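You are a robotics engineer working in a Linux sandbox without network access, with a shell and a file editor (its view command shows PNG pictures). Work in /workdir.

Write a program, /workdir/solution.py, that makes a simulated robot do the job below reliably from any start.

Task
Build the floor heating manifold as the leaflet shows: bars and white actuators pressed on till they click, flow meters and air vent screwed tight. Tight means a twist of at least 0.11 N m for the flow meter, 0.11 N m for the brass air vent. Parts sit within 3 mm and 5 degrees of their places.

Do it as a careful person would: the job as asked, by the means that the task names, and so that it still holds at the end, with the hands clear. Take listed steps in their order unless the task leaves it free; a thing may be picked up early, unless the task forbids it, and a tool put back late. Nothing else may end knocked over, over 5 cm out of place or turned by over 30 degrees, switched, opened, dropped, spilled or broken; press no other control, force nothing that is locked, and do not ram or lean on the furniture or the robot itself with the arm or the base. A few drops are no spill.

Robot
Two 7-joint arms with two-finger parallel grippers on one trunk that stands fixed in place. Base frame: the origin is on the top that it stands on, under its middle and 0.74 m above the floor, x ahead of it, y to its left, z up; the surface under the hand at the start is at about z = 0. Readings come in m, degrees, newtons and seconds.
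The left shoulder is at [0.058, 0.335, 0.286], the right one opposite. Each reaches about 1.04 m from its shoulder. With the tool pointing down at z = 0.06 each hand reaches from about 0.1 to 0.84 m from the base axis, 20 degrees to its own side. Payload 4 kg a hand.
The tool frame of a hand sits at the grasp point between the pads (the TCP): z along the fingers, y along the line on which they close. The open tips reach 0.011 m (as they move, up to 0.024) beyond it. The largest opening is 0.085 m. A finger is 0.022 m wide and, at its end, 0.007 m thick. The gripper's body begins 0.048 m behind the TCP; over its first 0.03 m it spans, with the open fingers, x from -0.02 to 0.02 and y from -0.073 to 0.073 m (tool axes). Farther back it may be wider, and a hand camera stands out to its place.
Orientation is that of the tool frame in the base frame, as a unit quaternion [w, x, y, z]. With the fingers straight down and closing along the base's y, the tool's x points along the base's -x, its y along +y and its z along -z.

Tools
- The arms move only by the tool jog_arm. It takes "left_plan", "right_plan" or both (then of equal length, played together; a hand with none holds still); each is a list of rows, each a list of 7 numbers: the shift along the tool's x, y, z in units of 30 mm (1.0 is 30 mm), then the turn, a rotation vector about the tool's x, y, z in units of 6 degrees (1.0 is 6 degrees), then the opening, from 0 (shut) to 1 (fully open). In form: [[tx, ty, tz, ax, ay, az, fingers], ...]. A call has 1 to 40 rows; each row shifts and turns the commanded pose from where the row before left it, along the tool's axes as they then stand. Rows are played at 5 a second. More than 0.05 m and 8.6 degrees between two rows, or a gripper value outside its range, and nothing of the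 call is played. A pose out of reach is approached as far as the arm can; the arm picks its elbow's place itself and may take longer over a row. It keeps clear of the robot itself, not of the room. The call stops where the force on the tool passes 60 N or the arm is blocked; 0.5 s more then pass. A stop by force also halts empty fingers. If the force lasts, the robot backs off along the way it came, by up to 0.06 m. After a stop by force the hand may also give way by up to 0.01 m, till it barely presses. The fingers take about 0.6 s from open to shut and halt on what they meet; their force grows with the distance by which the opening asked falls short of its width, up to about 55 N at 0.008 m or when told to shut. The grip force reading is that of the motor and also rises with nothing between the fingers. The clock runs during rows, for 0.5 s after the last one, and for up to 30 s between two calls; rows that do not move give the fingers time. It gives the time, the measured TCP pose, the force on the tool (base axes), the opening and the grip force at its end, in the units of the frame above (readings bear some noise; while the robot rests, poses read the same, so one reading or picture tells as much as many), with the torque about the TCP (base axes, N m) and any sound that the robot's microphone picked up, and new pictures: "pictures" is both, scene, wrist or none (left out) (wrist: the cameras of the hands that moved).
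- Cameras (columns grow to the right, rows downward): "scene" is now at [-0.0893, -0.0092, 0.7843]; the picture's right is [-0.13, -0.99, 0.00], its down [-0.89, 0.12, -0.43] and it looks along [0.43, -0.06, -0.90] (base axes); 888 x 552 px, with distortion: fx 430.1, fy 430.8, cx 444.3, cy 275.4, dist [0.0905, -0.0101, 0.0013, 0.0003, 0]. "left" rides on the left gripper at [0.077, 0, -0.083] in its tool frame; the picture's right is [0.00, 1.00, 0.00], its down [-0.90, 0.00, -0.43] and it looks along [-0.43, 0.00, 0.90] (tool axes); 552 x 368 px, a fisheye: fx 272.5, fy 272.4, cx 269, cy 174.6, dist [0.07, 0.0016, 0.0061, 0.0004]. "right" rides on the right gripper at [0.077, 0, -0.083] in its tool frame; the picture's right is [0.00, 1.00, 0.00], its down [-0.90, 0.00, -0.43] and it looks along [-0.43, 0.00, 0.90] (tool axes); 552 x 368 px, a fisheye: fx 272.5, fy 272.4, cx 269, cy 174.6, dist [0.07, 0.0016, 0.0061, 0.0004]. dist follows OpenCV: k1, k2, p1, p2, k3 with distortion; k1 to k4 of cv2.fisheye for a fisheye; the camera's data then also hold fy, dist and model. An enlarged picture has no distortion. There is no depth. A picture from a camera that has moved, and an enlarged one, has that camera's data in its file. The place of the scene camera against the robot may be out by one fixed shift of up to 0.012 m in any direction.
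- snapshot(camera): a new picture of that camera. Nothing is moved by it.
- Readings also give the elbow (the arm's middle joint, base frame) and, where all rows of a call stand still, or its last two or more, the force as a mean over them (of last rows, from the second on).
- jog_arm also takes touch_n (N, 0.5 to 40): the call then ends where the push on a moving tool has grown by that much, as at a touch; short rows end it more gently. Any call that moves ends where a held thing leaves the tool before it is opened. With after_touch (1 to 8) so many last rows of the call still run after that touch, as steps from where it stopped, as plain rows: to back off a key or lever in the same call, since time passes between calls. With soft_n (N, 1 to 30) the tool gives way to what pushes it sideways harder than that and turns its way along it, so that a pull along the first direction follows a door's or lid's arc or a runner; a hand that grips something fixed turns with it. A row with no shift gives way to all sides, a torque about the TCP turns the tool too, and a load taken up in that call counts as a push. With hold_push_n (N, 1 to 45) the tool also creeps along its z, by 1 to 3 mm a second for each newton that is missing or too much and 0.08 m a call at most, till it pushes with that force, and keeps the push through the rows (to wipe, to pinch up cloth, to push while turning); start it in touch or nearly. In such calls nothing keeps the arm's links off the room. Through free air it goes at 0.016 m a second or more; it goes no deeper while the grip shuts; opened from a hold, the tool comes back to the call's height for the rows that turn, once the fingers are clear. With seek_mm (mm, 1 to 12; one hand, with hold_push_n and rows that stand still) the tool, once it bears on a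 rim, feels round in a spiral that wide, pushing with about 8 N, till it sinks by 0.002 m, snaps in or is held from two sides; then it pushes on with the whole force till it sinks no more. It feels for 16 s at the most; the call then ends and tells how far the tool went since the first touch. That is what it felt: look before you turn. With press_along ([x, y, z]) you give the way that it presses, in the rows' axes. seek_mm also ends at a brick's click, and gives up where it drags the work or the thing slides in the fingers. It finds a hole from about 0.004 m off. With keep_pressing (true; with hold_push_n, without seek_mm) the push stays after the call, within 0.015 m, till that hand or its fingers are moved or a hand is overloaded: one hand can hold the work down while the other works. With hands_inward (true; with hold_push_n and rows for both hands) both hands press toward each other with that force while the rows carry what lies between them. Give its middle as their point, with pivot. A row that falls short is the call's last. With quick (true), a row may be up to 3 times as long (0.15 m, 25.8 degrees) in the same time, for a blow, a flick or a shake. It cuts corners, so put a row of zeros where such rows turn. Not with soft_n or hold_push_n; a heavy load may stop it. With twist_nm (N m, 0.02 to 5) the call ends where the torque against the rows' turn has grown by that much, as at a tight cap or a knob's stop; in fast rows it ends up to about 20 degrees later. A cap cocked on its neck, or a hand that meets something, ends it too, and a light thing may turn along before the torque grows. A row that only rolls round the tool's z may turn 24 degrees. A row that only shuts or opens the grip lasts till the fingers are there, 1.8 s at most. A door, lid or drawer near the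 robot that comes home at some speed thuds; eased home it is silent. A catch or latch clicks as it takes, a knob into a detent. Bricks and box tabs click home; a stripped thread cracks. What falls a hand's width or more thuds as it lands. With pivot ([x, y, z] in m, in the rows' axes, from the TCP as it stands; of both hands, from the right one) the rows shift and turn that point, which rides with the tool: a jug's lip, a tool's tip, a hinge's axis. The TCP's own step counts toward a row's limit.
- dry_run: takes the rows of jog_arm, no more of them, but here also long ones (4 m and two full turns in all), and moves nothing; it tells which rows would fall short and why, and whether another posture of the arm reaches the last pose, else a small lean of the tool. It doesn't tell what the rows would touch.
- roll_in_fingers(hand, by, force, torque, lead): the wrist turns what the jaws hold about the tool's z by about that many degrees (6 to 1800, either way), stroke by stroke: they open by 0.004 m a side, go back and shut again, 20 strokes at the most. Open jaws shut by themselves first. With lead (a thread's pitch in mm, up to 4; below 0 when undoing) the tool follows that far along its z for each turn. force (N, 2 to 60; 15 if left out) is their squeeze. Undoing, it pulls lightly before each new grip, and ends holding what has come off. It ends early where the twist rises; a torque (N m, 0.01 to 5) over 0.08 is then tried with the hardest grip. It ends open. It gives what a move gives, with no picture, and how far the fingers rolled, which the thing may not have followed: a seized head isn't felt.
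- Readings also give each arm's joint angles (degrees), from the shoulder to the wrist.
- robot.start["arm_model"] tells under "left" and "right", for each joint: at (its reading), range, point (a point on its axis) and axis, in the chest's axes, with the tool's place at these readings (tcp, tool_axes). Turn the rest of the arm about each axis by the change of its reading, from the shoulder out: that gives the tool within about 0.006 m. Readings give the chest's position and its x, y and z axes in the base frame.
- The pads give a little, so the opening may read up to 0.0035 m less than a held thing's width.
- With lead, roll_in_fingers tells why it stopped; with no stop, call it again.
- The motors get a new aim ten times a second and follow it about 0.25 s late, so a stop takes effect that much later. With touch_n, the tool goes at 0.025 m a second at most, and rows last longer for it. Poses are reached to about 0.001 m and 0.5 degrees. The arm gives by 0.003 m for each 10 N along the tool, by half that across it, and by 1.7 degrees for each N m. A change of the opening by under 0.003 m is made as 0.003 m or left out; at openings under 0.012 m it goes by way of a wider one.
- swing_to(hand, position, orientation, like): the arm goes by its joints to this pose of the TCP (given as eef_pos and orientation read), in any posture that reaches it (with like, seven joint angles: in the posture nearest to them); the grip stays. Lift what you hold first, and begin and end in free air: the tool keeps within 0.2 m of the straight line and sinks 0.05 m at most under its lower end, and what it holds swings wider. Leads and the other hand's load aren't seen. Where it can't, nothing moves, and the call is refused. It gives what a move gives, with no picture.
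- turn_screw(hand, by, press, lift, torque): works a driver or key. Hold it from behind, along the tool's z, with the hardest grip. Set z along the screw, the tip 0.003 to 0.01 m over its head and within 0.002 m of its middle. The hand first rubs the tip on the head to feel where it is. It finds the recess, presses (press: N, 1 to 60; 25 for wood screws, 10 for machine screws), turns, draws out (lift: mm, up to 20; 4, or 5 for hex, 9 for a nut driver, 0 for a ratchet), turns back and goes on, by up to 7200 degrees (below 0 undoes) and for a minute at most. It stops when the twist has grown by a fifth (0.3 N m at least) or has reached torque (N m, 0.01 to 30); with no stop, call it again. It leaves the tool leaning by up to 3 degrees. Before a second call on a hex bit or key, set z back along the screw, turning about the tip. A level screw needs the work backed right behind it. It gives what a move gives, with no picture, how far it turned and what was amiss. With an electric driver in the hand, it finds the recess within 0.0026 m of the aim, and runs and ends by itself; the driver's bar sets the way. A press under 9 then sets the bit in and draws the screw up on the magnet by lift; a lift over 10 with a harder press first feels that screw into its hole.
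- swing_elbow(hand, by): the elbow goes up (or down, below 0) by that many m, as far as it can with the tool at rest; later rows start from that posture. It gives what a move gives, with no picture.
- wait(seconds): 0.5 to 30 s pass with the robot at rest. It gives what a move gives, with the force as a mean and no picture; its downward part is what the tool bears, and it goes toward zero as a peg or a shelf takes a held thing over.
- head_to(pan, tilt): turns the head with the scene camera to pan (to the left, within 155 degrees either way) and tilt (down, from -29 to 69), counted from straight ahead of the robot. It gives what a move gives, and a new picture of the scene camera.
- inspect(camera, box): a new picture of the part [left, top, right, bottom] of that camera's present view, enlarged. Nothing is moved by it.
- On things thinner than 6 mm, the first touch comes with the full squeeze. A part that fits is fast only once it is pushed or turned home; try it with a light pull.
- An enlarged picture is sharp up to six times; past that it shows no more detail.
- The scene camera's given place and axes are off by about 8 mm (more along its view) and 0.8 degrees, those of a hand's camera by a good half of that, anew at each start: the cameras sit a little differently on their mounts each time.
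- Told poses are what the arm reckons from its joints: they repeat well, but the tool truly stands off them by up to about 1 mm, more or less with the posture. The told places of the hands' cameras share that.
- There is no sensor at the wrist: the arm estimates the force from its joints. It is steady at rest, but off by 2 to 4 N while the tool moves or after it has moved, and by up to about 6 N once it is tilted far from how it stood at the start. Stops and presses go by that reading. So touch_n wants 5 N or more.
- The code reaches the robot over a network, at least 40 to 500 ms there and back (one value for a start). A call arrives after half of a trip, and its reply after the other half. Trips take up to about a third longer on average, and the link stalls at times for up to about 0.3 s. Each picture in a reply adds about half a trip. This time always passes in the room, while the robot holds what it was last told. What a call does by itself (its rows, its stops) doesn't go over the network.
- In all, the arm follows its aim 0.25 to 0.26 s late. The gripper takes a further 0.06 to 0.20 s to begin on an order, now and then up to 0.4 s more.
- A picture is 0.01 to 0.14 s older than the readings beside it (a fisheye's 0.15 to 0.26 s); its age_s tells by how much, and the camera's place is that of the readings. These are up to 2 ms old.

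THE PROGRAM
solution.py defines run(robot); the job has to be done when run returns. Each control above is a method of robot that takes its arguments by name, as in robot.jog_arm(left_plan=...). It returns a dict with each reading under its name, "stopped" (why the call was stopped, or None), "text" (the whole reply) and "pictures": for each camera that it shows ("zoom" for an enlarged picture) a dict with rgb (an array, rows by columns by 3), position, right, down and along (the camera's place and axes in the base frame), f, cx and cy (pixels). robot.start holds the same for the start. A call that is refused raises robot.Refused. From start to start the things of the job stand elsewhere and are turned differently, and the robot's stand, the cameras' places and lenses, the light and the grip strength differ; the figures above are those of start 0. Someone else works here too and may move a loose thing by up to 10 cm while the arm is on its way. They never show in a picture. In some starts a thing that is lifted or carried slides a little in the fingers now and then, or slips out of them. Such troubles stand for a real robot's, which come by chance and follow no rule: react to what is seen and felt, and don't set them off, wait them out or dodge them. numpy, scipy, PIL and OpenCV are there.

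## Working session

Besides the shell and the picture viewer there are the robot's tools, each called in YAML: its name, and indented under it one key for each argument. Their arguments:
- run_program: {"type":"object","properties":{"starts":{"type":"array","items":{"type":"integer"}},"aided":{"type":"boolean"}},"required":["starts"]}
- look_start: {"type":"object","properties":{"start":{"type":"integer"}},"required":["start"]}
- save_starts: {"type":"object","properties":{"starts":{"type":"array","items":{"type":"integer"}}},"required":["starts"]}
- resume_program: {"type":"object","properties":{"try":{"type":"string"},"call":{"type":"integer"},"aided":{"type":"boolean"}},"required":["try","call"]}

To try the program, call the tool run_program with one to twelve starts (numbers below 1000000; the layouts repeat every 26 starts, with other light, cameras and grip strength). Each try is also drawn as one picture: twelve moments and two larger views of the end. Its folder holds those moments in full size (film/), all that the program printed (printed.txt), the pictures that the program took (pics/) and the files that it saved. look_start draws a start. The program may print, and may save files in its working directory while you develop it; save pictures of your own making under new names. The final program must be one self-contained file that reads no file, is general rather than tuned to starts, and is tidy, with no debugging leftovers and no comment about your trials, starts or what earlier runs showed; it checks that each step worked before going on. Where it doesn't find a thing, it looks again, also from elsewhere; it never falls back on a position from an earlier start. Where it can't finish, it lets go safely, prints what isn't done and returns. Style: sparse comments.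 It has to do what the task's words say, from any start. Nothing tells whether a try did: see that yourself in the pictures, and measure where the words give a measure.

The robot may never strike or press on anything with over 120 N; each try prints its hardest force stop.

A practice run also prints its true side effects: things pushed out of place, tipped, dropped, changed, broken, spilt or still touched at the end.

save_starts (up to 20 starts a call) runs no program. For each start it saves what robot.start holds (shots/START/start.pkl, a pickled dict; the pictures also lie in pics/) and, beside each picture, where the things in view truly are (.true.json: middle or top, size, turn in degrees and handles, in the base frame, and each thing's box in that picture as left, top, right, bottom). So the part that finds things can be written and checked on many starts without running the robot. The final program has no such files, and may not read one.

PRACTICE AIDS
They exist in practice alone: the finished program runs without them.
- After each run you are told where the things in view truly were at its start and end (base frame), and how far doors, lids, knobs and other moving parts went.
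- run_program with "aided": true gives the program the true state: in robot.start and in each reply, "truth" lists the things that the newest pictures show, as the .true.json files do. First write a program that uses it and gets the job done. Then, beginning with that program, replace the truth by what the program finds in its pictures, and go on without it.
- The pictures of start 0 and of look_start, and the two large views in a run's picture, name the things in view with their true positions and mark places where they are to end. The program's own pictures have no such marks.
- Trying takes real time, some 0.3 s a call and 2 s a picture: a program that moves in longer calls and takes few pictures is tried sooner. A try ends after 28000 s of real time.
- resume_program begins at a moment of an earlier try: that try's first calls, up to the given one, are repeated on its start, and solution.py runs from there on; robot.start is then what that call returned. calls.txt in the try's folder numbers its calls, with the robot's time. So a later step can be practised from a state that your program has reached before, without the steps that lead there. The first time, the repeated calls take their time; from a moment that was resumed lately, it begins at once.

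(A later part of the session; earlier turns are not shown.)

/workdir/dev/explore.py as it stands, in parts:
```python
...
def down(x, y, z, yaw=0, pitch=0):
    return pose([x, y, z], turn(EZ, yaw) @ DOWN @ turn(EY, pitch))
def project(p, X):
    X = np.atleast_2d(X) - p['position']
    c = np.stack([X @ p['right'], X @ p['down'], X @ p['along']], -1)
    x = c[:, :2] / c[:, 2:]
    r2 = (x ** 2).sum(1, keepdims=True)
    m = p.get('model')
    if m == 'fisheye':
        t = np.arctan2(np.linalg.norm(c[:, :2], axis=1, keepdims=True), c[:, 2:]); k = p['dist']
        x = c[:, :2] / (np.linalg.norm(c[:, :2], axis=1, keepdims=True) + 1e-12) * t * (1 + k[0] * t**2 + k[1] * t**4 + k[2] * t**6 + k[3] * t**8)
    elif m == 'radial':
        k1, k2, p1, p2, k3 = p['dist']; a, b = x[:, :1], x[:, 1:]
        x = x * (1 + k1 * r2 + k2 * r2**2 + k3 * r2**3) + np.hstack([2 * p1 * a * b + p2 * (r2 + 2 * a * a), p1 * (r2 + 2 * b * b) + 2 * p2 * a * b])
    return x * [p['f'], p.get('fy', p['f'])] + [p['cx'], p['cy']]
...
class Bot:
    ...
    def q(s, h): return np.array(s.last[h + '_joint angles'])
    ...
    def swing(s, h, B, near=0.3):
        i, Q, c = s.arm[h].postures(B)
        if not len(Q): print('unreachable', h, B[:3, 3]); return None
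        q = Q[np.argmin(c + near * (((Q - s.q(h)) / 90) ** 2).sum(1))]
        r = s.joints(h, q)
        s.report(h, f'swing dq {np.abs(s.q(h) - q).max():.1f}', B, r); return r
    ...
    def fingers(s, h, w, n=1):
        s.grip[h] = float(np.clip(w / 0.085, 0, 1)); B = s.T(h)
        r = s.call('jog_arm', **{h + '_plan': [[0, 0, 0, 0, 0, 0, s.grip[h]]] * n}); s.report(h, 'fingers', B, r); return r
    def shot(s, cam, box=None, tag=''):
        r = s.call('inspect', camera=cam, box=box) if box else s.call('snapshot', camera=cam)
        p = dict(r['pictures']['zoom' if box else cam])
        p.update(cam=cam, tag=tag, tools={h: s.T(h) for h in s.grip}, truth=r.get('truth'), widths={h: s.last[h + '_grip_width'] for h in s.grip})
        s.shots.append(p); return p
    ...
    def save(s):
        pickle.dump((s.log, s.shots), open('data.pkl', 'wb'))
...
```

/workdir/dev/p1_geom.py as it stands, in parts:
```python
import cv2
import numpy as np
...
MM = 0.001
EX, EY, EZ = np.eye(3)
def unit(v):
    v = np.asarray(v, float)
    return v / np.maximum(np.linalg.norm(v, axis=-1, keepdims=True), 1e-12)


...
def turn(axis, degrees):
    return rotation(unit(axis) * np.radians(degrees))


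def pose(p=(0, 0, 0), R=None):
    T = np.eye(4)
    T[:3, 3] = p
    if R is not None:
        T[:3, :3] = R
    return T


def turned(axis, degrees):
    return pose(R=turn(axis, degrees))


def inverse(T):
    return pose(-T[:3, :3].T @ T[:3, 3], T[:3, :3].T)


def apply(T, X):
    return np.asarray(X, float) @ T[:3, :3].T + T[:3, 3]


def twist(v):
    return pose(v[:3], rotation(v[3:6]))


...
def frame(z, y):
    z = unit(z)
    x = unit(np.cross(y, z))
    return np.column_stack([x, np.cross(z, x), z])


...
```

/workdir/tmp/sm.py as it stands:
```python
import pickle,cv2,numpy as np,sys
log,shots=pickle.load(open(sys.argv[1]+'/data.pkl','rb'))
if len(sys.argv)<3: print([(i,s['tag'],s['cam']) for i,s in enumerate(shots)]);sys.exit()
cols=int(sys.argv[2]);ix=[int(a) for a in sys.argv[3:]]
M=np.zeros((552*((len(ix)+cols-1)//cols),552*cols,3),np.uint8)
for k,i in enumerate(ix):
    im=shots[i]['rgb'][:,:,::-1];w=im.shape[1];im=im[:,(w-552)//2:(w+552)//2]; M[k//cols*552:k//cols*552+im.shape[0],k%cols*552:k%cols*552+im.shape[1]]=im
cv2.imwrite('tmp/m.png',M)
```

View /workdir/tmp/m.png

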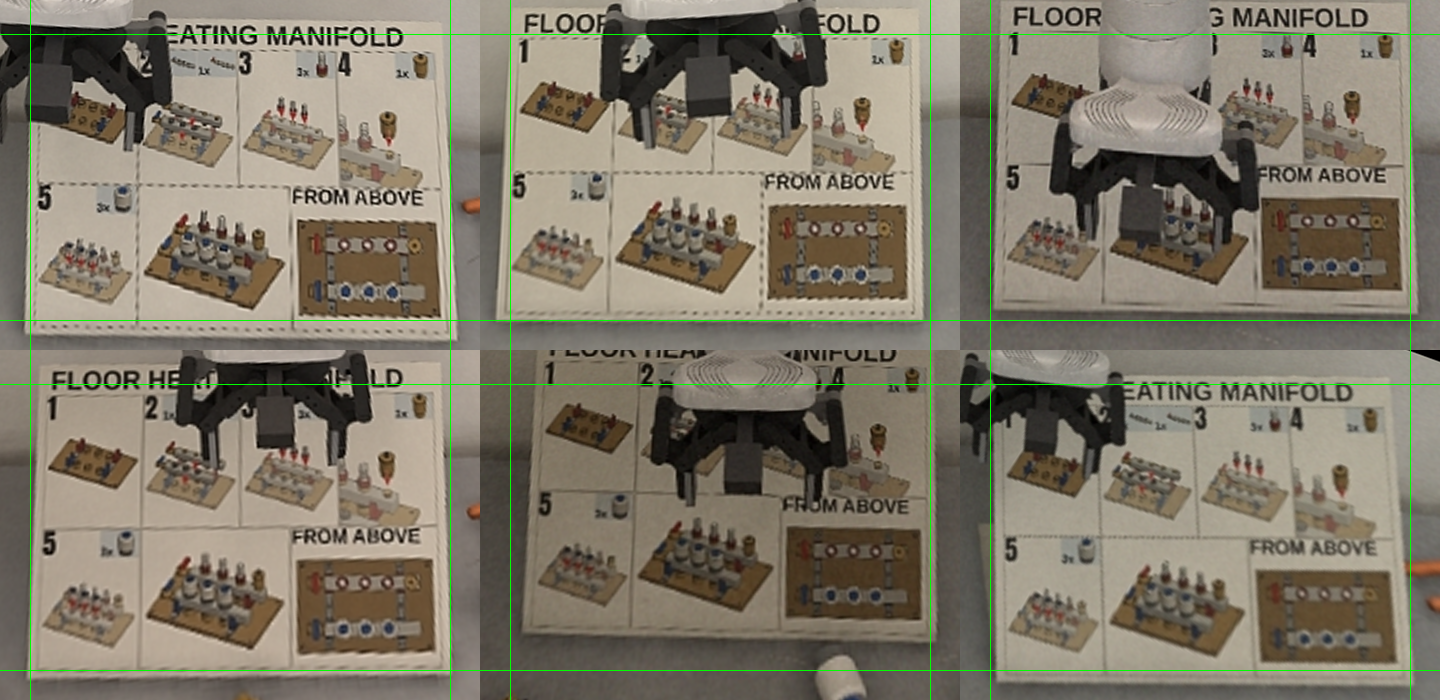

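```bash
cd /workdir; python3 - <<'E'
s=open('dev/p1_geom.py').read()
a,b=s.split("# ---------------------------------------------------------------- shapes")
open('dev/p1_geom.py','w').write(a.rstrip()+"\n")
open('dev/old_shapes.py','w').write(b)
E
cat > dev/p3_shapes.py <<'E'


# ---------------------------------------------------------------- shapes (sizes in mm)

RED, BLUE, BRASS, WOOD, WHITE, DARK, NONE, STEEL, GREY, GLASS, HOLE, ROBOT = range(12)
AXES = {'x': frame(EX, EY), 'y': frame(EY, EZ), 'z': np.eye(3)}


class Box:
    def __init__(self, colour, x, y, z, within=np.eye(4)):
        lo, hi = np.sort(np.array([x, y, z], float) * MM).T
        self.colour, self.T, self.half = colour, within @ pose((lo + hi) / 2), (hi - lo) / 2
        self.size = np.linalg.norm(self.half)

    def hit(self, o, d):
        d = np.where(np.abs(d) < 1e-12, 1e-12, d)
        a, b = (-self.half - o) / d, (self.half - o) / d
        near, far = np.minimum(a, b).max(1), np.maximum(a, b).min(1)
        return np.where((near < far) & (near > 0), near, np.inf)

    def distance(self, X):
        out = np.abs(X) - self.half
        return np.linalg.norm(np.maximum(out, 0), axis=1) + np.minimum(out.max(1), 0)

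    def skin(self, step):
        grid = np.meshgrid(*(np.linspace(-1, 1, int(np.ceil(2 * h / step)) + 1) for h in self.half))
        P = np.stack(grid, -1).reshape(-1, 3)
        return P[np.abs(P).max(1) == 1] * self.half

    def edges(self, eye, step):
        points, tangents = [], []
        for k in range(3):
            n = int(round(2 * self.half[k] / step + 0.2))
            for a, b in itertools.product((-1, 1), repeat=2):
                P = np.empty((n, 3))
                P[:, k], P[:, k - 1], P[:, k - 2] = (2 * np.arange(n) + 1) / max(n, 1) - 1, a, b
                points.append(P * self.half)
                tangents.append(np.tile(np.eye(3)[k], (n, 1)))
        return np.vstack(points), np.vstack(tangents)


class Round:
    """A cylinder, or a cone if it is given two radii."""

    def __init__(self, colour, radius, span, at=(0, 0, 0), axis='z', within=np.eye(4)):
        self.colour = colour
        self.T = within @ pose(np.array(at) * MM, AXES[axis]) @ pose(EZ * np.mean(span) * MM)
        self.ends = np.broadcast_to(radius, 2) * MM
        self.radius, self.half = self.ends.mean(), (span[1] - span[0]) * MM / 2
        self.slope = (self.ends[1] - self.radius) / self.half
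        self.size = np.hypot(self.ends.max(), self.half)

    def hit(self, o, d):
        k = self.slope
        r = self.radius + k * o[2]
        a = d[:, 0] ** 2 + d[:, 1] ** 2 - (k * d[:, 2]) ** 2
        b = o[0] * d[:, 0] + o[1] * d[:, 1] - k * r * d[:, 2]
        disc = b * b - a * (o[0] ** 2 + o[1] ** 2 - r * r)
        t = (-b - np.sqrt(np.maximum(disc, 0))) / np.where(np.abs(a) < 1e-12, 1e-12, a)
        best = np.where((disc > 0) & (t > 0) & (np.abs(o[2] + t * d[:, 2]) <= self.half), t, np.inf)
        for z, r in zip((-self.half, self.half), self.ends):
            t = (z - o[2]) / np.where(np.abs(d[:, 2]) < 1e-12, 1e-12, d[:, 2])
            inside = (o[0] + t * d[:, 0]) ** 2 + (o[1] + t * d[:, 1]) ** 2 < r * r
            best = np.where(inside & (t > 0), np.minimum(t, best), best)
        return best

    def distance(self, X):
        side, end = np.hypot(X[:, 0], X[:, 1]) - self.ends.max(), np.abs(X[:, 2]) - self.half
        return np.hypot(np.maximum(side, 0), np.maximum(end, 0)) + np.minimum(np.maximum(side, end), 0)

    def ring(self, z, step):
        r = self.radius + self.slope * z
        a = np.linspace(0, 2 * np.pi, max(8, int(2 * np.pi * r / step)), endpoint=False)
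        return np.column_stack([r * np.cos(a), r * np.sin(a), np.full(len(a), z)])

    def skin(self, step):
        return np.vstack([self.ring(z, step) for z in np.linspace(-self.half, self.half, int(2 * self.half / step) + 2)])

    def edges(self, eye, step):
        points = [self.ring(z, step) for z in (-self.half, self.half)]
        tangents = [unit(np.cross(EZ, P)) for P in points]
        c = (self.radius + self.slope * eye[2]) / max(np.hypot(eye[0], eye[1]), 1e-9)
        n = max(1, int(round(2 * self.half / step)))
        z = ((2 * np.arange(n)[:, None] + 1) / n - 1) * self.half
        for a in np.arctan2(eye[1], eye[0]) + np.array([-1, 1]) * np.arccos(np.clip(c, -1, 1)):
            out = np.array([np.cos(a), np.sin(a), 0])
            points.append(self.radius * out + z * (self.slope * out + EZ))
            tangents.append(np.tile(unit(self.slope * out + EZ), (n, 1)))
        return np.vstack(points), np.vstack(tangents)


def skin(solids, step):
    return np.vstack([apply(solid.T, solid.skin(step)) for solid in solids])


def cast(bodies, eye, rays):
    """Distance and colour of what each ray meets first; bodies are pairs of solids and a pose."""
    depth, colour = np.full(len(rays), np.inf), np.full(len(rays), NONE)
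    for solids, T in bodies:
        for solid in solids:
            S = T @ solid.T
            to = S[:3, 3] - eye
            near = np.flatnonzero(to @ to - np.maximum(rays @ to, 0) ** 2 < solid.size ** 2)
            if len(near):
                t = solid.hit(-to @ S[:3, :3], rays[near] @ S[:3, :3])
                first = t < depth[near]
                depth[near[first]], colour[near[first]] = t[first], solid.colour
    return depth, colour


def outline(solids, T, eye, step, others=()):
    """Visible points where the colour changes: their places, the directions across, and the colours on both sides."""
    points, tangents = [], []
    for solid in solids:
        S = T @ solid.T
        P, D = solid.edges(apply(inverse(S), eye), step)
        points.append(apply(S, P))
        tangents.append(D @ S[:3, :3].T)
    P = np.vstack(points)
    across = unit(np.cross(P - eye, np.vstack(tangents)))
    rays = unit(P + np.array([0, 0.25, -0.25])[:, None, None] * MM * across - eye).reshape(-1, 3)
    depth, colour = (a.reshape(3, -1) for a in cast([(solids, T)], eye, rays))
    reach = np.linalg.norm(P - eye, axis=1)
    keep = (depth[0] > reach - 1.2 * MM) & (colour[1] != colour[2]) & (P[:, 2] > 1.5 * MM)
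    if others:
        rays = unit(P + np.array([1.5, -1.5])[:, None, None] * MM * across - eye).reshape(-1, 3)
        keep &= cast(others, eye, rays)[0].reshape(2, -1).min(0) > reach
    return P[keep], across[keep], colour[1:, keep]


class Kind:
    """A sort of thing: its solids, the ways it can rest on a flat top, and where its telling colours sit."""

    def __init__(self, name, solids, rests, spots, step, width=0, spins=False):
        self.name, self.solids, self.step, self.width, self.spins = name, solids, step * MM, width * MM, spins
        self.skin = skin(solids, max(self.step, 6 * MM))
        self.middle = (self.skin.min(0) + self.skin.max(0)) / 2
        self.size = np.linalg.norm(self.skin - self.middle, axis=1).max()
        self.spots = [(colour, np.array(at) * MM) for colour, at in spots]
        self.rests = [pose(-EZ * apply(T, skin(solids, 4 * MM))[:, 2].min()) @ T for T in rests]


def board_solids():
    solids = [Box(WOOD, (-95, 95), (-150, 150), (0, 12))]
    for y in (-79, 79):
        solids.append(Box(STEEL, (-88, 88), (y - 7, y + 7), (12, 15)))
    for x, colour in ((47, RED), (-47, BLUE)):
        for y in (-50, 0, 50):
            solids += [Round(BRASS, 14, (12, 30), (x, y, 0)), Round(HOLE, 11.25, (30, 30.05), (x, y, 0))]
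        for y in ((-86.3, -71.7), (71.7, 86.3)):
            solids += [Box(colour, (x - 20.3, x + 20.3), y, (15, 33)), Box(colour, (x - 20.3, x - 16), y, (33, 54)),
                       Box(colour, (x + 16, x + 20.3), y, (33, 54))]
    return solids


def bar_kind(name, colour, tops):
    span = (-89, 119)
    solids = [Box(STEEL, span, (-15, 15), (-12, 12)), Box(STEEL, span, (-12, 12), (-15, 15)), *tops,
              *(Round(STEEL, 3, span, (0, y, z), 'x') for y in (-12, 12) for z in (-12, 12)),
              *(Round(BRASS, 10.5, (-29, -15), (x, 0, 0)) for x in (-50, 0, 50)),
              Round(BRASS, 12, (-129, -89), axis='x'), Round(colour, 5.3, (-20, 20), (-109, 0, 26), 'y')]
    rests = [turned(EX, 80), turned(EX, -80), np.eye(4)]
    return Kind(name, solids, rests, [(colour, (-109, 0, 26))], 5, 30)


def small_kind(name, solids, tilt, spot, width):
    return Kind(name, solids, [turned(EY, tilt), np.eye(4)], [spot], 2.5, width, spins=True)


LEAN = turned(EY, 28)
BOARD = Kind('board', board_solids(), [np.eye(4)], [(BLUE, (-47, y, 38)) for y in (-79, 79)], 6)
LEAFLET = Kind('leaflet', [Box(WHITE, (0, 2), (-210, 210), (0, 297), LEAN), Box(WOOD, (-0.2, 0), (-197, -57), (15, 110), LEAN)],
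               [np.eye(4)], [(WOOD, apply(LEAN, [0, -127, 62]))], 10)
RED_BAR = bar_kind('red bar', RED, [Round(BRASS, 7.7, (15, 22.4), (x, 0, 0)) for x in (-50, 0, 50, 100)])
BLUE_BAR = bar_kind('blue bar', BLUE, [Round(GREY, 12, (15, 23), (x, 0, 0)) for x in (-50, 0, 50)])
METER = small_kind('flow meter', [Round(BRASS, 12, (0, 10)), Round(RED, 12.5, (10, 24)), Round(GLASS, 8, (24, 58))],
                   97.5, (RED, (0, 0, 17)), 25)
VENT = small_kind('air vent', [Round(BRASS, 11.25, (0, 10)), Round(BRASS, (11.25, 14.4), (10, 12)), Round(BRASS, 14.4, (12, 41)),
                               Round(BRASS, 15.3, (41, 46)), Round(DARK, 5, (46, 55))], 88, (BRASS, (0, 0, 25)), 30)
ACTUATOR = small_kind('actuator', [Round(DARK, 18, (0, 12.5)), Round(WHITE, (18, 20), (12.5, 14.5)), Round(WHITE, 20, (14.5, 44)),
                                   Round(WHITE, (20, 16), (44, 48)), Round(BLUE, 10, (48, 52))], 90, (WHITE, (0, 0, 30)), 40)
PARTS = (RED_BAR, BLUE_BAR, METER, VENT, ACTUATOR)
E
cat > dev/p4_vision.py <<'E'


# ---------------------------------------------------------------- pictures

def ramp(x, zero, one):
    return np.clip((x - zero) / (one - zero), 0, 1)


def sample(image, uv):
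    flat = uv.reshape(len(uv), -1, 2).astype(np.float32)
    values = cv2.remap(image, flat, None, cv2.INTER_LINEAR, borderMode=cv2.BORDER_REPLICATE)
    return values.reshape(*uv.shape[:-1], *image.shape[2:])


class View:
    """One picture with its lens and its pose, and how much each pixel looks like each telling colour."""

    def __init__(self, picture, correction=np.eye(4), robot=()):
        self.T = pose(picture['position'], frame(picture['along'], picture['down'])) @ correction
        self.f = np.array([picture['f'], picture.get('fy', picture['f'])])
        self.centre = np.array([picture['cx'], picture['cy']])
        self.model, self.dist, self.robot = picture.get('model'), picture.get('dist'), list(robot)
        rgb = cv2.GaussianBlur(np.asarray(picture['rgb'], np.float32), (0, 0), 0.7)
        self.shape = rgb.shape[:2]
        few = rgb[::4, ::4].reshape(-1, 3)
        plain = few[(few.min(1) > 0.7 * few.max(1)) & (few.max(1) > 50)]
        self.rgb = rgb / (np.median(plain, 0) if len(plain) else np.full(3, 128, np.float32))
        self.log = np.log(self.rgb + 0.25)
        hue, saturation, value = cv2.split(cv2.cvtColor(self.rgb, cv2.COLOR_RGB2HSV))
        saturation *= value / (value + 0.04)
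        grey = ramp(saturation, 0.25, 0.15)
        light = self.rgb.mean(2)
        small = cv2.resize(np.where((grey > 0.5) & (light > 0.5), light, 1), None, fx=1 / 8, fy=1 / 8, interpolation=cv2.INTER_AREA)
        window = 2 * int(min(self.f[0] / 60, 60)) + 1
        around = cv2.medianBlur(np.clip(small * 100, 0, 255).astype(np.uint8), window)
        light = light / cv2.resize(around.astype(np.float32) / 100, self.shape[::-1])

        def tint(middle, spread, least):
            return ramp(np.abs((hue - middle + 180) % 360 - 180), spread + 8, spread) * ramp(saturation, least - 0.15, least)

        yellow = tint(42, 14, 0.38)
        self.colours = np.stack([tint(358, 10, 0.5), tint(218, 18, 0.45), yellow, yellow, grey * ramp(light, 1.06, 1.22),
                                 ramp(saturation, 0.45, 0.3) * ramp(light, 0.85, 0.6), 0 * grey])
        self.saturation = saturation

    @property
    def eye(self):
        return self.T[:3, 3]

    def bend(self, x):
        r2 = (x * x).sum(-1, keepdims=True)
        if self.model == 'fisheye':
            r = np.sqrt(r2) + 1e-12
            t = np.arctan(r)
            return x / r * t * np.polyval([*self.dist[::-1], 1], t * t)
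        if self.model:
            k1, k2, p1, p2, k3 = self.dist
            a, b, r2 = x[..., :1], x[..., 1:], np.minimum(r2, 3)
            skew = np.concatenate([2 * p1 * a * b + p2 * (r2 + 2 * a * a), p1 * (r2 + 2 * b * b) + 2 * p2 * a * b], -1)
            return x * np.polyval([k3, k2, k1, 1], r2) + skew
        return x

    def project(self, X, T=None):
        c = apply(inverse(self.T if T is None else T), X)
        return self.bend(c[..., :2] / np.maximum(c[..., 2:], 1e-3)) * self.f + self.centre

    def rays(self, uv):
        seen = (np.asarray(uv, float) - self.centre) / self.f
        x = seen.copy()
        for _ in range(25 if self.model else 0):
            x += seen - self.bend(x)
        return unit(np.concatenate([x, np.ones_like(x[..., :1])], -1) @ self.T[:3, :3].T)

    def at_height(self, uv, z):
        rays = self.rays(uv)
        return self.eye + rays * (z - self.eye[2]) / np.minimum(rays[..., 2:], -1e-3)

    def shows(self, uv, margin=2):
        return (uv > margin).all(-1) & (uv < np.array(self.shape[::-1]) - margin - 1).all(-1)

    def pixel(self, point):
        """The width of a pixel at that point, in m."""
        return np.linalg.norm(point - self.eye) / self.f[0]

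    def normals(self, P, across):
        uv = self.project(P)
        along = unit(self.project(P + 1e-4 * np.cross(across, unit(P - self.eye))) - uv)
        normal = along[:, ::-1] * [1, -1]
        return uv, normal * np.sign(((self.project(P + 1e-4 * across) - uv) * normal).sum(1, keepdims=True))

    def cover(self, bodies, grow):
        mask = np.zeros(self.shape, np.uint8)
        for solids, T in bodies:
            for solid in solids:
                S = T @ solid.T
                P = solid.skin(max(solid.size / 4, 5 * MM))
                P = apply(S, P + grow * np.sign(P))
                P = P[unit(P - self.eye) @ self.T[:3, 2] > 0.3]
                if len(P) > 2:
                    cv2.fillConvexPoly(mask, cv2.convexHull(np.round(self.project(P)).astype(np.int32)), 1)
        return mask > 0

    def contrast(self, uv, normal, sides, depth):
        """For each outline point: how well the colours on its two sides match, and its telling colours."""
        first, second = np.minimum(sides, NONE)
        like = np.where(first == WOOD, BRASS, first) == np.where(second == WOOD, BRASS, second)
        H, W = self.shape
        step = (normal * depth).reshape(len(uv), *[1] * (uv.ndim - 2), 2)
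        a, b = (np.clip(np.round(uv + s * step), 0, [W - 1, H - 1]).astype(int) for s in (1, -1))
        a, b = (p[..., 1] * W + p[..., 0] for p in (a, b))
        maps = self.colours.reshape(len(self.colours), -1)
        first, second = (c.reshape(len(uv), *[1] * (uv.ndim - 2)) for c in (first, second))
        match = np.stack([maps[first, a] - maps[first, b], maps[second, b] - maps[second, a]])
        return match, np.where(like, NONE, np.stack([first.ravel(), second.ravel()]))

    def slope(self, uv, normal, width):
        step = (normal * width).reshape(len(uv), *[1] * (uv.ndim - 2), 2)
        return np.linalg.norm(sample(self.log, uv + step) - sample(self.log, uv - step), axis=-1)


def judge(view, P, across, sides, shifts, depth):
    """How well the picture bears out an outline at each of the shifts (pixels), from 0 to 1."""
    uv, normal = view.normals(P, across)
    seen = view.shows(uv + shifts.mean(0))
    if seen.sum() < 12:
        return np.zeros(len(shifts))
    uv, normal = uv[seen, None] + shifts, normal[seen]
    depth = max(1.0, depth / view.pixel(P.mean(0)))
    match, colours = view.contrast(uv, normal, sides[:, seen], depth)
    edge = view.slope(uv, normal, depth) - 0.5 * view.slope(uv, normal[:, ::-1] * [1, -1], depth)
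    score, weight = 6 * ramp(edge, 0.03, 0.2).mean(0), 6
    for colour in range(NONE):
        mine = colours == colour
        if mine.any():
            share = min(np.sqrt(mine.sum()), 5) * (0.5 if colour == DARK else 1)
            score, weight = score + share * match[mine].mean(0), weight + share
    return score / weight * min(1, seen.mean() + 0.3)


def search(view, kind, poses, offsets, depth, others=(), best=2):
    """The best few of the poses, each tried at all the offsets."""
    found = []
    for T in poses:
        middle = apply(T, kind.middle)
        marks = outline(kind.solids, T, view.eye, kind.step * 1.5, others)
        if len(marks[0]) > 12:
            scores = judge(view, *marks, view.project(middle + offsets) - view.project(middle), depth)
            found.append((scores.max(), pose(offsets[scores.argmax()]) @ T))
    found.sort(key=lambda item: -item[0])
    picks = []
    for score, T in found:
        if len(picks) < best and all(apart(kind, T, other) > 0.3 * kind.size for _, other in picks):
            picks.append((score, T))
    return picks


def apart(kind, A, B):
    """How far the thing's points lie apart at two poses; a round part may spin about its axis."""
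    P = np.array([[0, 0, 0], 2 * kind.middle * EZ]) if kind.spins else kind.skin[::9]
    return np.linalg.norm(apply(A, P) - apply(B, P), axis=1).max()


def find_edges(view, kind, T, reach, others):
    P, across, sides = outline(kind.solids, T, view.eye, kind.step * 0.6, [*view.robot, *others])
    uv, normal = view.normals(P, across)
    seen = view.shows(uv, 4)
    if not seen.any():
        return P[seen], uv[seen], normal[seen]
    P, uv, normal, sides = P[seen], uv[seen], normal[seen], sides[:, seen]
    pixel = view.pixel(P.mean(0))
    reach, width = max(reach / pixel, 1.5), max(0.7, reach / pixel / 12)
    offsets = np.linspace(-reach, reach, 2 * int(2 * reach / width) + 1)
    line = uv[:, None] + offsets[:, None] * normal[:, None]
    along = 2 * width * normal[:, None, ::-1] * [1, -1]
    slope = sum(view.slope(line + k * along, normal, width) for k in (-1, 0, 1)) / 3
    match, _ = view.contrast(line, normal, sides, max(1.5, MM / pixel))
    peak = (slope[:, 1:-1] >= slope[:, :-2]) & (slope[:, 1:-1] > slope[:, 2:]) & (slope[:, 1:-1] > 0.025)
    merit = np.sqrt(slope) * np.exp(1.2 * match.sum(0) - (offsets / reach) ** 2)
    rows, k = np.arange(len(P)), (merit[:, 1:-1] * peak).argmax(1) + 1
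    a, b, c = (slope[rows, k + i] for i in (-1, 0, 1))
    offset = offsets[k] + (offsets[1] - offsets[0]) * (c - a) / np.maximum(2 * (2 * b - a - c), 1e-9)
    good = peak.any(1)
    return P[good], (uv + offset[:, None] * normal)[good], normal[good]


def fit(views, kind, T, freedom, reaches, others=(), axes=np.eye(3), lens=np.zeros(6)):
    """Moves the thing till its outline lies on the edges in the views. freedom and lens give the likely size (mm, degrees)
    of the corrections to its pose and to the camera's. The views' poses are corrected in place."""
    spread = np.concatenate([freedom, lens]) * np.tile(np.repeat([MM, np.radians(1)], 3), 2)
    free = np.flatnonzero(spread)
    centre, cameras, x = pose(apply(T, kind.middle), axes), [view.T for view in views], np.zeros(12)

    def placed(x):
        return centre @ twist(x[:6]) @ inverse(centre) @ T

    for reach in reaches:
        rows, weights, limits = [], [], []
        for view, camera in zip(views, cameras):
            P, uv, normal = find_edges(view, kind, placed(x), reach * MM, others)
            if len(P) < 6:
                continue
            own, pixel = apply(inverse(placed(x)), P), view.pixel(P.mean(0))
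            trials = [x, *(x + 0.01 * spread * np.eye(12)[free])]
            misses = np.array([((view.project(apply(placed(y), own), camera @ twist(y[6:])) - uv) * normal).sum(1) for y in trials])
            noise = max(0.25 * MM / pixel, 0.4)
            rows.append(np.vstack([misses[0], (misses[1:] - misses[0]) / 0.01]).T / noise)
            weights.append(np.full(len(P), min(1, 40 / len(P))))
            limits.append(np.full(len(P), max(1, reach * MM / pixel / noise / 4)))
        if not rows:
            break
        rows, weights, limits = np.vstack(rows), np.concatenate(weights), np.concatenate(limits)
        miss, J, step = rows[:, 0], rows[:, 1:], np.zeros(len(free))
        for _ in range(6):
            w = weights / (limits ** 2 + (miss + J @ step) ** 2)
            step = -np.linalg.solve(J.T @ (w[:, None] * J) + np.eye(len(free)), J.T @ (w * miss) + x[free] / spread[free])
        x[free] += step * spread[free]
        for view, camera in zip(views, cameras):
            view.T = camera @ twist(x[6:])
    return placed(x)


def rate(view, kind, T, others=()):
    """How well the view bears out the thing at this pose, and the share of its outline that can be seen."""
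    marks = outline(kind.solids, T, view.eye, kind.step * 0.6, [*view.robot, *others])
    whole = len(outline(kind.solids, T, view.eye, kind.step * 0.6)[0])
    if len(marks[0]) < 12:
        return 0.0, 0.0
    return judge(view, *marks, np.zeros((1, 2)), 0.9 * MM)[0], view.shows(view.project(marks[0])).sum() / whole


def blobs(view, colour, hidden, least):
    mask = ((view.colours[colour] > 0.5) & ~hidden).astype(np.uint8)
    _, _, stats, middles = cv2.connectedComponentsWithStats(cv2.morphologyEx(mask, cv2.MORPH_CLOSE, np.ones((3, 3))))
    found = []
    for area, uv in zip(stats[1:, 4], middles[1:]):
        point = view.at_height(uv, 0.02)
        area = area * (view.pixel(point) / MM) ** 2
        if least < area < 25 * least and -0.12 < point[0] < 0.75 and abs(point[1]) < 0.85:
            found.append((area, uv))
    return [uv for _, uv in sorted(found, key=lambda item: -item[0])]


def grid(reach, step, a=EX, b=EY):
    k = np.arange(-reach, reach + step / 2, step) * MM
    return (k[:, None, None] * a + k[None, :, None] * b).reshape(-1, 3)


def recognise(view, kind, spot, uv, level=0.0):
    """The best resting pose of that kind with its telling spot at that pixel, and its score."""
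    slack = max(2.5 * MM, kind.size / 25)
    poses = []
    for rest in kind.rests:
        upright = kind.spins and rest[2, 2] > 0.9
        for yaw in [0] if upright else np.linspace(0, 360, int(2.2 * kind.size / slack) + 1, endpoint=False):
            T = pose(EZ * level) @ turned(EZ, yaw) @ rest
            at = apply(T, spot)
            poses.append(pose(view.at_height(uv, at[2]) - at) @ T)
    best = 0.0, None
    for score, T in search(view, kind, poses, grid(3 * slack / MM, slack / MM), slack, best=3):
        if score > 0.15:
            T = fit([view], kind, T, [10, 10, 0, 0, 0, 10], slack / MM * np.array([2.5, 2, 1.2, 0.7]))
            best = max(best, (rate(view, kind, T)[0], T), key=lambda item: item[0])
    return best
E
sed -i 's/^import cv2$/import itertools\n\nimport cv2/' dev/p1_geom.py
cat > dev/lib.py <<'E'
import pickle,json,time,sys,os,glob
for _f in ('p1_geom','p2_arm','p3_shapes','p4_vision','p5_plan'):
    if os.path.exists(f'/workdir/dev/{_f}.py'): exec(compile(open(f'/workdir/dev/{_f}.py').read(),_f,'exec'))
np.set_printoptions(suppress=True,precision=2,linewidth=200)
def draw(view,bodies,rgb,scale=1,col=(0,255,0),im=None,step=.002):
    if im is None: im=cv2.resize(np.ascontiguousarray(rgb[:,:,::-1]),None,fx=scale,fy=scale,interpolation=cv2.INTER_CUBIC)
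    for solids,T in bodies:
        P=outline(solids,T,view.eye,step)[0]
        P=P[(P-view.eye)@view.T[:3,2]>0.01]
        for p in view.project(P):
            if abs(p).max()<5000: cv2.circle(im,tuple(np.round((p+.5)*scale-.5).astype(int)),0,col,-1)
    return im
def mont(ims,cols,out='/workdir/tmp/m.png'):
    h=max(i.shape[0] for i in ims); w=max(i.shape[1] for i in ims)
    M=np.zeros(((len(ims)+cols-1)//cols*h,cols*w,3),np.uint8)
    for k,i in enumerate(ims): M[k//cols*h:k//cols*h+i.shape[0],k%cols*w:k%cols*w+i.shape[1]]=i
    cv2.imwrite(out,M)
def classes(v):
    c=v.colours;im=np.full((*v.shape,3),110.)
    for k,col in ((RED,(0,0,255)),(BLUE,(255,80,0)),(BRASS,(0,220,255)),(WHITE,(255,255,255)),(DARK,(0,0,0))):
        im=im*(1-c[k][...,None])+c[k][...,None]*np.array(col)
    return im.astype(np.uint8)
E
cat > dev/t1.py <<'E'
exec(open('/workdir/dev/lib.py').read())
ims=[]
for i in (9,14,22):
    s=pickle.load(open(f'shots/{i}/start.pkl','rb'))
    for c in ('scene','right'):
        t=time.time();v=View(s['pictures'][c]);print(time.time()-t)
        ims.append(classes(v))
mont(ims,2)
for k in (BOARD,LEAFLET,*PARTS): print(k.name,k.size,k.middle*1000,len(k.skin),[r[2,3] for r in k.rests])
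E
python3 dev/t1.py
```

```text
0.07775306701660156
0.0202486515045166
0.04724550247192383
0.019633054733276367
0.04661202430725098
0.017754316329956055
board 0.17959398653629802 [ 0.  0. 27.] 5394 [np.float64(0.0)]
leaflet 0.2572027410429368 [ 70.6    0.   130.65] 3018 [np.float64(0.0009389431255718006)]
red bar 0.12573235428194704 [-5.    0.    1.15] 2872 [np.float64(0.016855894427186286), np.float64(0.016855894427186286), np.float64(0.028999999999999998)]
blue bar 0.12573235428194704 [-5.    0.    1.15] 2884 [np.float64(0.016855894427186286), np.float64(0.016855894427186286), np.float64(0.028999999999999998)]
flow meter 0.031454597611489506 [ 0.18 -0.   29.  ] 144 [np.float64(0.015525689380453869), np.float64(0.0)]
air vent 0.029712160810011785 [ 0.   0.  27.5] 205 [np.float64(0.013972433948644968), np.float64(0.0)]
actuator 0.0316227766016838 [ 0.  0. 26.] 286 [np.float64(0.02), np.float64(0.0)]
```

View /workdir/tmp/m.png

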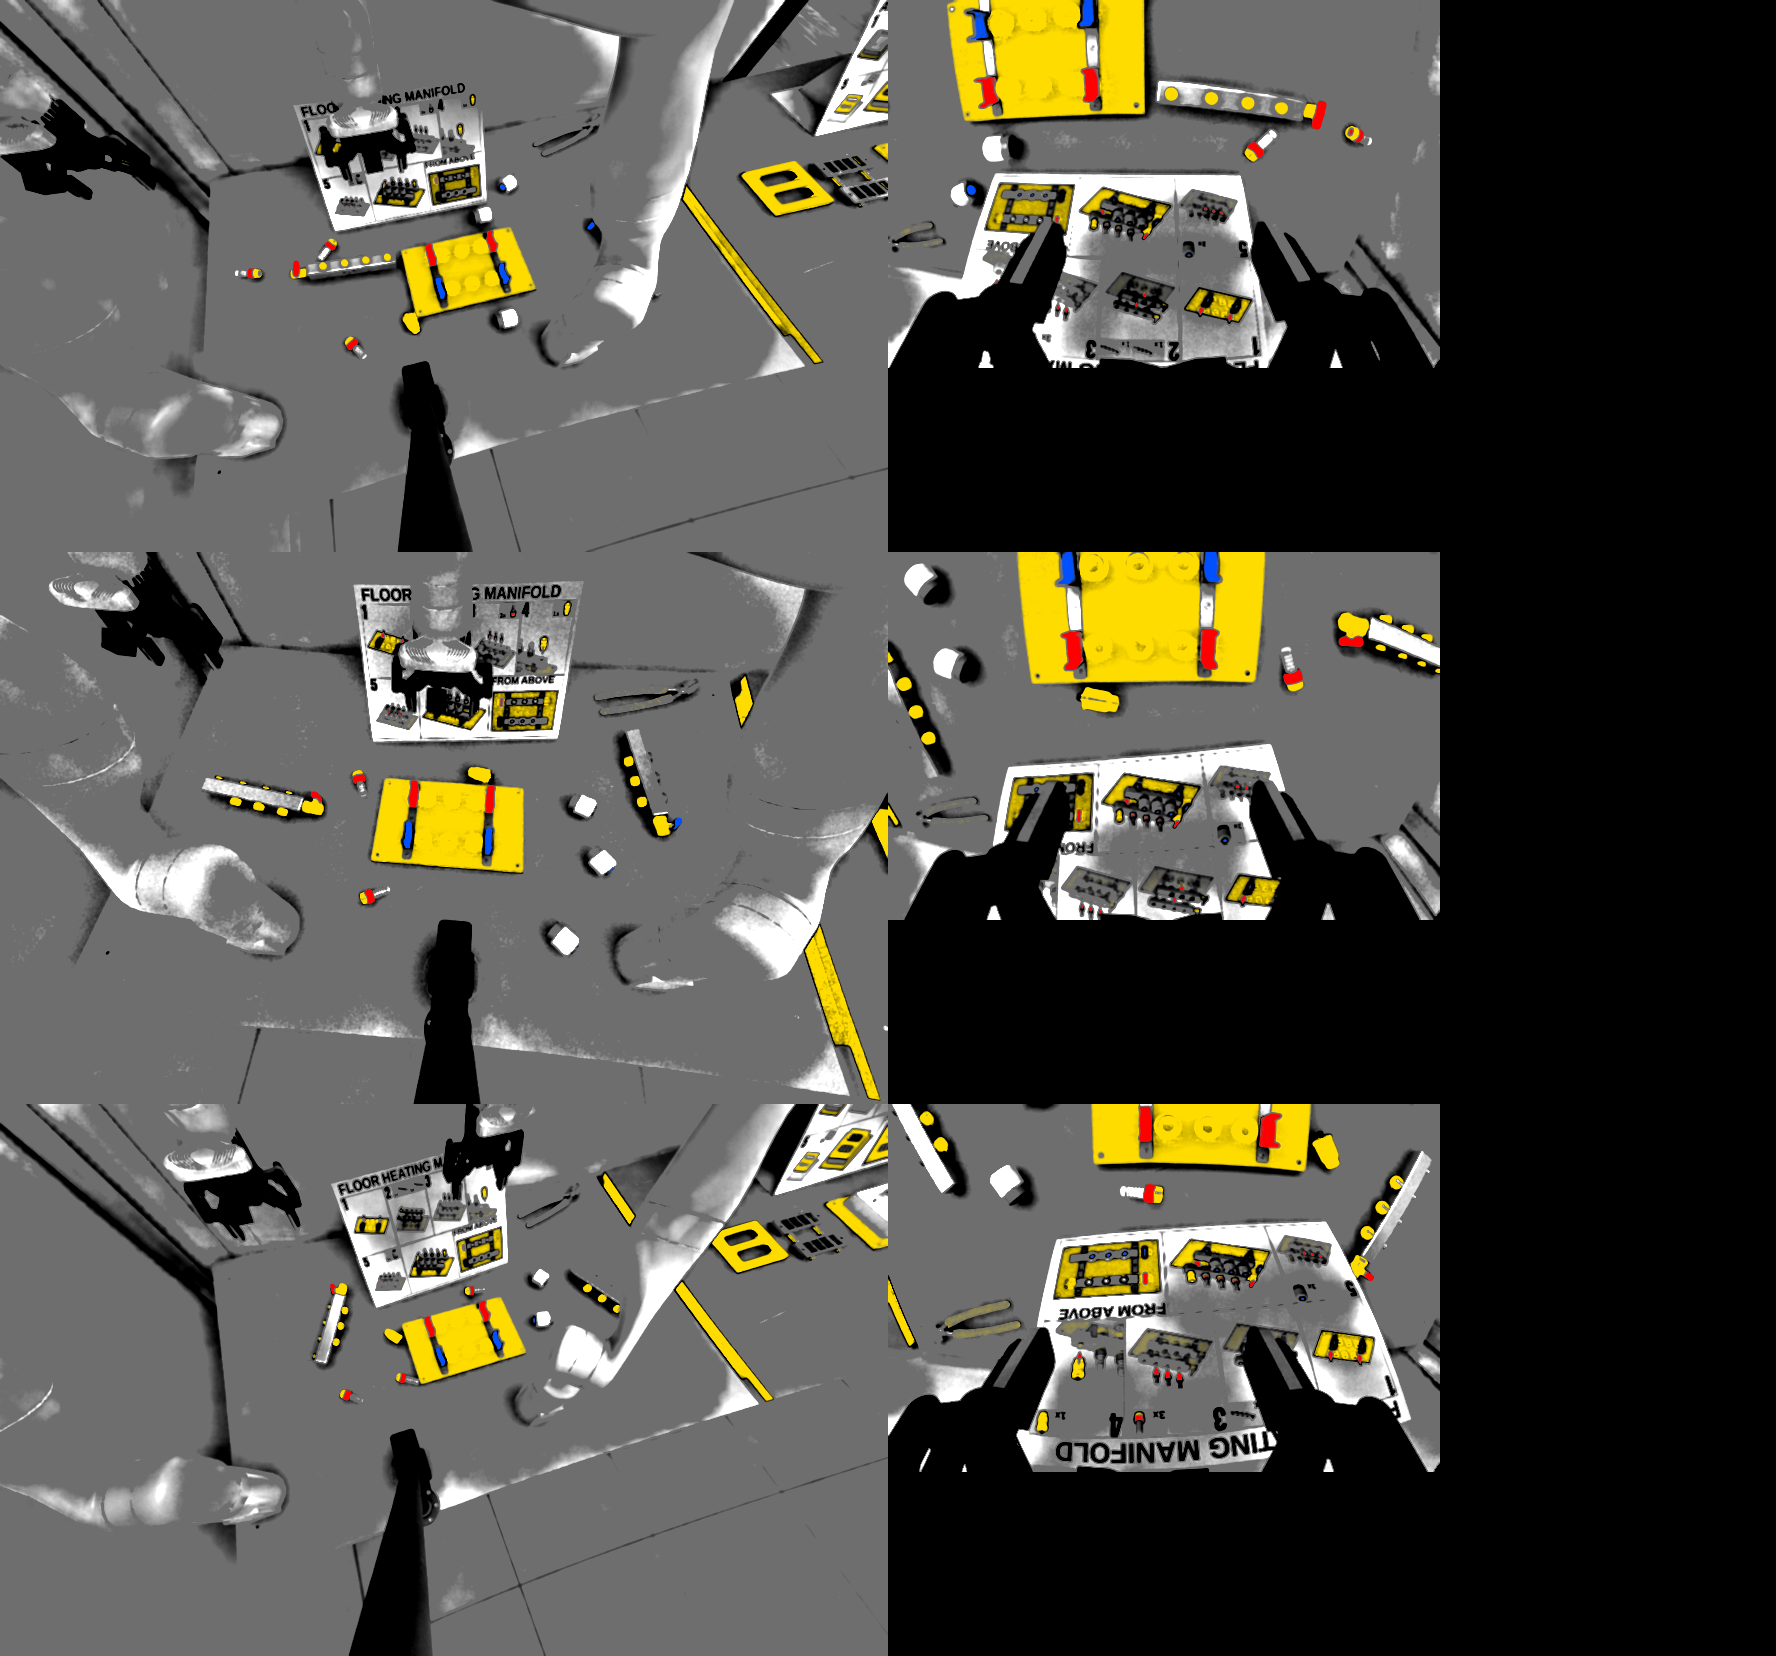

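```bash
cd /workdir; cat > dev/exp4.py <<'E'
def look(eye,P,upv=EZ):
    z=unit(np.array(P)-eye); R=frame(z,np.cross(z,upv))
    R=R@turn(EY,12)
    return pose(np.array(eye)-R@[.077,0,-.083],R)
def run(robot):
    b=Bot(robot)
    def snap(c,tag,box=None):
        p=b.shot(c,box,tag);p['q']={h:b.q(h) for h in b.grip}
    try:
        b.swing('right',down(0.33,-0.36,0.35,180)); b.swing('left',down(0.36,0.2,0.25,180))
        b.fingers('left',.03)
        b.swing('right',look([.36,-.13,.40],[.36,.2,.33]))
        for yaw in (180,135,90,45,0):
            b.swing('left',down(0.36,0.2,0.25,yaw)); snap('right','grip',[130,0,400,270])
        b.fingers('left',.06);snap('right','grip',[130,0,400,270])
        b.swing('left',down(0.30,0.36,0.35,180))
        for eye,P in (([.40,-.15,.3],[0.03,0,.2]),([.35,.05,.45],[0.03,0,.15]),([.36,-.25,.25],[0.03,0,.15]),([.4,-.05,.4],[.06,.33,.25])):
            if b.swing('right',look(eye,P)): snap('right','pole');snap('right','pole',[130,0,400,270])
        b.swing('right',down(0.33,-0.36,0.35,180))
        for eye,P in (([.3,.3,.25],[0.03,0,.15]),([.2,.2,.35],[0.03,0,.1]),([.4,.1,.4],[.06,-.33,.3])):
            if b.swing('left',look(eye,P)): snap('left','pole');snap('left','pole',[130,0,400,270])
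        snap('scene','all')
    finally:
        b.save()
E
cat dev/p1_geom.py dev/p2_arm.py dev/explore.py dev/exp4.py > solution.py
```

```text
(no output)
```

run_program:
  starts: [0]
  aided: true

```text
start 0: the program ran to its end; ended at 78 s after 37 calls; force stops 0; side effects: none; picture: runs/012_start0/film.png
truly, at the start (base frame, m): red manifold bar middle [0.415, 0.292, 0.018], turned -116.0 degrees; blue manifold bar middle [0.319, -0.288, 0.018], turned -175.0 degrees; flow meter middle [0.168, -0.018, 0.012], turned -105.0 degrees; valve actuator middle [0.321, -0.432, 0.02], turned 5.0 degrees; flow meter middle [0.123, 0.219, 0.012], turned -42.0 degrees; valve actuator middle [0.495, -0.43, 0.02], turned -100.0 degrees; flow meter middle [0.224, 0.349, 0.012], turned -121.0 degrees; valve actuator middle [0.421, -0.175, 0.02], turned 80.0 degrees; brass air vent middle [0.245, 0.156, 0.015], turned 167.0 degrees; manifold leaflet middle [0.576, -0.112, 0.133], turned -86.0 degrees
truly, at the end (base frame, m): red manifold bar middle [0.415, 0.292, 0.018], turned -116.0 degrees; blue manifold bar middle [0.319, -0.288, 0.018], turned -175.0 degrees; flow meter middle [0.168, -0.018, 0.012], turned -105.0 degrees; valve actuator middle [0.321, -0.432, 0.02], turned 5.0 degrees; flow meter middle [0.123, 0.219, 0.012], turned -42.0 degrees; valve actuator middle [0.495, -0.43, 0.02], turned -100.0 degrees; flow meter middle [0.224, 0.349, 0.012], turned -121.0 degrees; valve actuator middle [0.421, -0.175, 0.02], turned 80.0 degrees; brass air vent middle [0.245, 0.156, 0.015], turned 167.0 degrees; manifold leaflet middle [0.604, -0.105, 0.133], turned -82.0 degrees
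1  63  21] F [1.5, -1.1, 1.3] M [0.14, 0.17, -0.04] w 0.0301 0.1 
9 31.3 left swing dq 3.4 [359.6 199.6 249.6] err [0.4 0.4 0.4] [ 0.2  0.1 -0.2] [ 20   6  -3 111   0  62  66] F [-1.0, -2.2, -0.3] M [0.43, -0.12, -0.05] w 0.0301 0.1 
11 34.5 left swing dq 1.9 [360.  199.9 250. ] err [ 0.1 -0.1  0. ] [ 0.  -0.1 -0.1] [ 22   6  -2 111   0  63 111] F [-1.7, -1.5, 1.7] M [0.17, -0.38, 0.05] w 0.0301 0.0 
13 37.7 left swing dq 6.3 [359.7 200.  249.9] err [0.3 0.  0.1] [ 0.2 -0.2  0. ] [ 18   6  -6 111   1  62 156] F [0.2, -0.5, 0.3] M [-0.01, 0.02, -0.05] w 0.0301 0.1 
15 39.0 left fingers [359.7 200.  249.9] err [0. 0. 0.] [0. 0. 0.] [ 18   6  -6 111   1  62 156] F [0.2, -0.5, 0.3] M [0.01, 0.02, -0.05] w 0.0599 0.0 
17 47.4 left swing dq 0.2 [300.2 359.6 349.7] err [0.2 0.4 0.3] [-0.2  0.2 -0. ] [ -7 -10   0 107   0  82   8] F [1.2, -2.3, -0.7] M [0.53, 0.2, -0.12] w 0.0599 0.0 
18 50.9 right swing dq 3.1 [ 325.6 -120.2  219.9] err [-0.2 -0.3 -0. ] [0.1 0.2 0.1] [  1  64 -16  81 -31 113 149] F [-0.7, 0.6, 3.7] M [-0.29, -0.26, 0.32] w 0.0851 0.0  the right wrist leant on something, up to 16 N
unreachable right [0.31853015 0.04508284 0.34135622]
21 52.7 right swing dq 1.6 [ 295.6 -201.7  170.7] err [-0.1 -0.4 -0.3] [ 0.   0.4 -0.1] [-16  65 -14  96 -26 101 160] F [0.8, 0.4, 2.1] M [-0.23, -0.09, 0.28] w 0.0851 0.1 
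24 55.3 right swing dq 2.4 [348.3   7.5 317.5] err [ 0.7 -0.2  0.4] [ 0.3 -0.1 -0.2] [  1  48 -19  93 -57  96 138] F [1.0, -1.0, 0.1] M [-0.28, 0.08, 0.13] w 0.0851 0.1 
27 63.0 right swing dq 1.6 [ 329.9 -359.9  350. ] err [-0.1 -0.1  0. ] [ 0.1 -0.  -0.1] [ -5  -5   2 104   0  82   7] F [-0.7, 0.2, -0.1] M [0.06, 0.08, -0.03] w 0.0851 0.0 
28 71.9 left swing dq 3.8 [247.7 241.6 172.1] err [ 1.8 -0.2 -2. ] [-1.4 -3.3 -2.7] [-35  62 -23 109 -20  88 154] F [0.9, -0.4, 4.7] M [0.41, 0.02, -0.01] w 0.0599 0.1 stopped (left hand): the arm was blocked (upper arm on something outside) the left upper arm leant on something, up to 69 N hardest press of base, trunk or arm so far: 69 N stops so far: 1
31 74.6 left swing dq 1.3 [180.4 176.6 240.8] err [-0.  -0.2  0.2] [0.1 0.1 0.1] [-34  24 -31 131 -30  74 151] F [-0.3, -0.6, 2.8] M [0.31, 0.06, 0.06] w 0.0599 0.1  hardest press of base, trunk or arm so far: 69 N stops so far: 1
34 77.1 left swing dq 2.2 [346.9  33.  325.2] err [-0.2  0.1  0.3] [-0.3 -0.1 -0.1] [ -5  48 -18  99 -58  99 144] F [-0.2, -0.6, 5.5] M [0.41, -0.16, 0.09] w 0.0599 0.0  hardest press of base, trunk or arm so far: 69 N stops so far: 1
```

```bash
cd /workdir; python3 tmp/sm.py runs/012_start0; python3 - <<'E'
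exec(open('/workdir/dev/lib.py').read())
log,shots=pickle.load(open('runs/012_start0/data.pkl','rb'))
print(log[27][2]['text'])
ims=[shots[i]['rgb'][:,:,::-1] for i in range(6)]
mont([(255*(i/255.)**.7).astype(np.uint8) for i in ims],3)
mont([shots[i]['rgb'][:,:,::-1] for i in (6,7,8,9,10,11,12,13,14,15,16,17)],4,'tmp/m2.png')
a=cv2.imread('tmp/m2.png');cv2.imwrite('tmp/m2.png',cv2.resize(a,None,fx=.8,fy=.8,interpolation=cv2.INTER_AREA))
E
```

```text
[(0, 'grip', 'right'), (1, 'grip', 'right'), (2, 'grip', 'right'), (3, 'grip', 'right'), (4, 'grip', 'right'), (5, 'grip', 'right'), (6, 'pole', 'right'), (7, 'pole', 'right'), (8, 'pole', 'right'), (9, 'pole', 'right'), (10, 'pole', 'right'), (11, 'pole', 'right'), (12, 'pole', 'left'), (13, 'pole', 'left'), (14, 'pole', 'left'), (15, 'pole', 'left'), (16, 'pole', 'left'), (17, 'pole', 'left'), (18, 'all', 'scene')]
time_s: 71.9
left_eef_pos: [0.2477, 0.2416, 0.1721]
left_orientation: [-0.626, -0.308, 0.671, -0.251]
left_wrist_force: [0.9, -0.4, 4.7]
left_ft_torque: [0.41, 0.02, -0.01]
left_grip_width: 0.0599
left_gripper_force: 0.1
left_joint angles: [-34.9, 61.8, -23.4, 109.3, -19.6, 87.5, 154.1]
left_elbow: [0.3602, 0.5461, 0.4872]
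right_eef_pos: [0.3299, -0.3598, 0.3499]
right_orientation: [-0.001, 1.0, 0.002, -0.001]
right_wrist_force: [-0.8, 0.2, -0.3]
right_ft_torque: [0.07, 0.05, -0.06]
right_grip_width: 0.0851
right_gripper_force: 0.0
right_joint angles: [-4.8, -5.4, 1.7, 103.6, 0.1, 81.8, 6.6]
right_elbow: [0.0207, -0.3321, 0.7049]
the left upper arm leant on something, up to 69 N
chest position: [-0.0, -0.0001, 0.2858]
chest axes: [[1.0, 0.0, 0.0], [0.0, 1.0, 0.0], [0.0, 0.0, 1.0]]
head pan, tilt: [-7.4, 64.3]
hardest press of base, trunk or arm so far: 69 N
stops so far: 1
stopped (left hand): the arm was blocked (upper arm on something outside); the commanded pose is now the measured one
```

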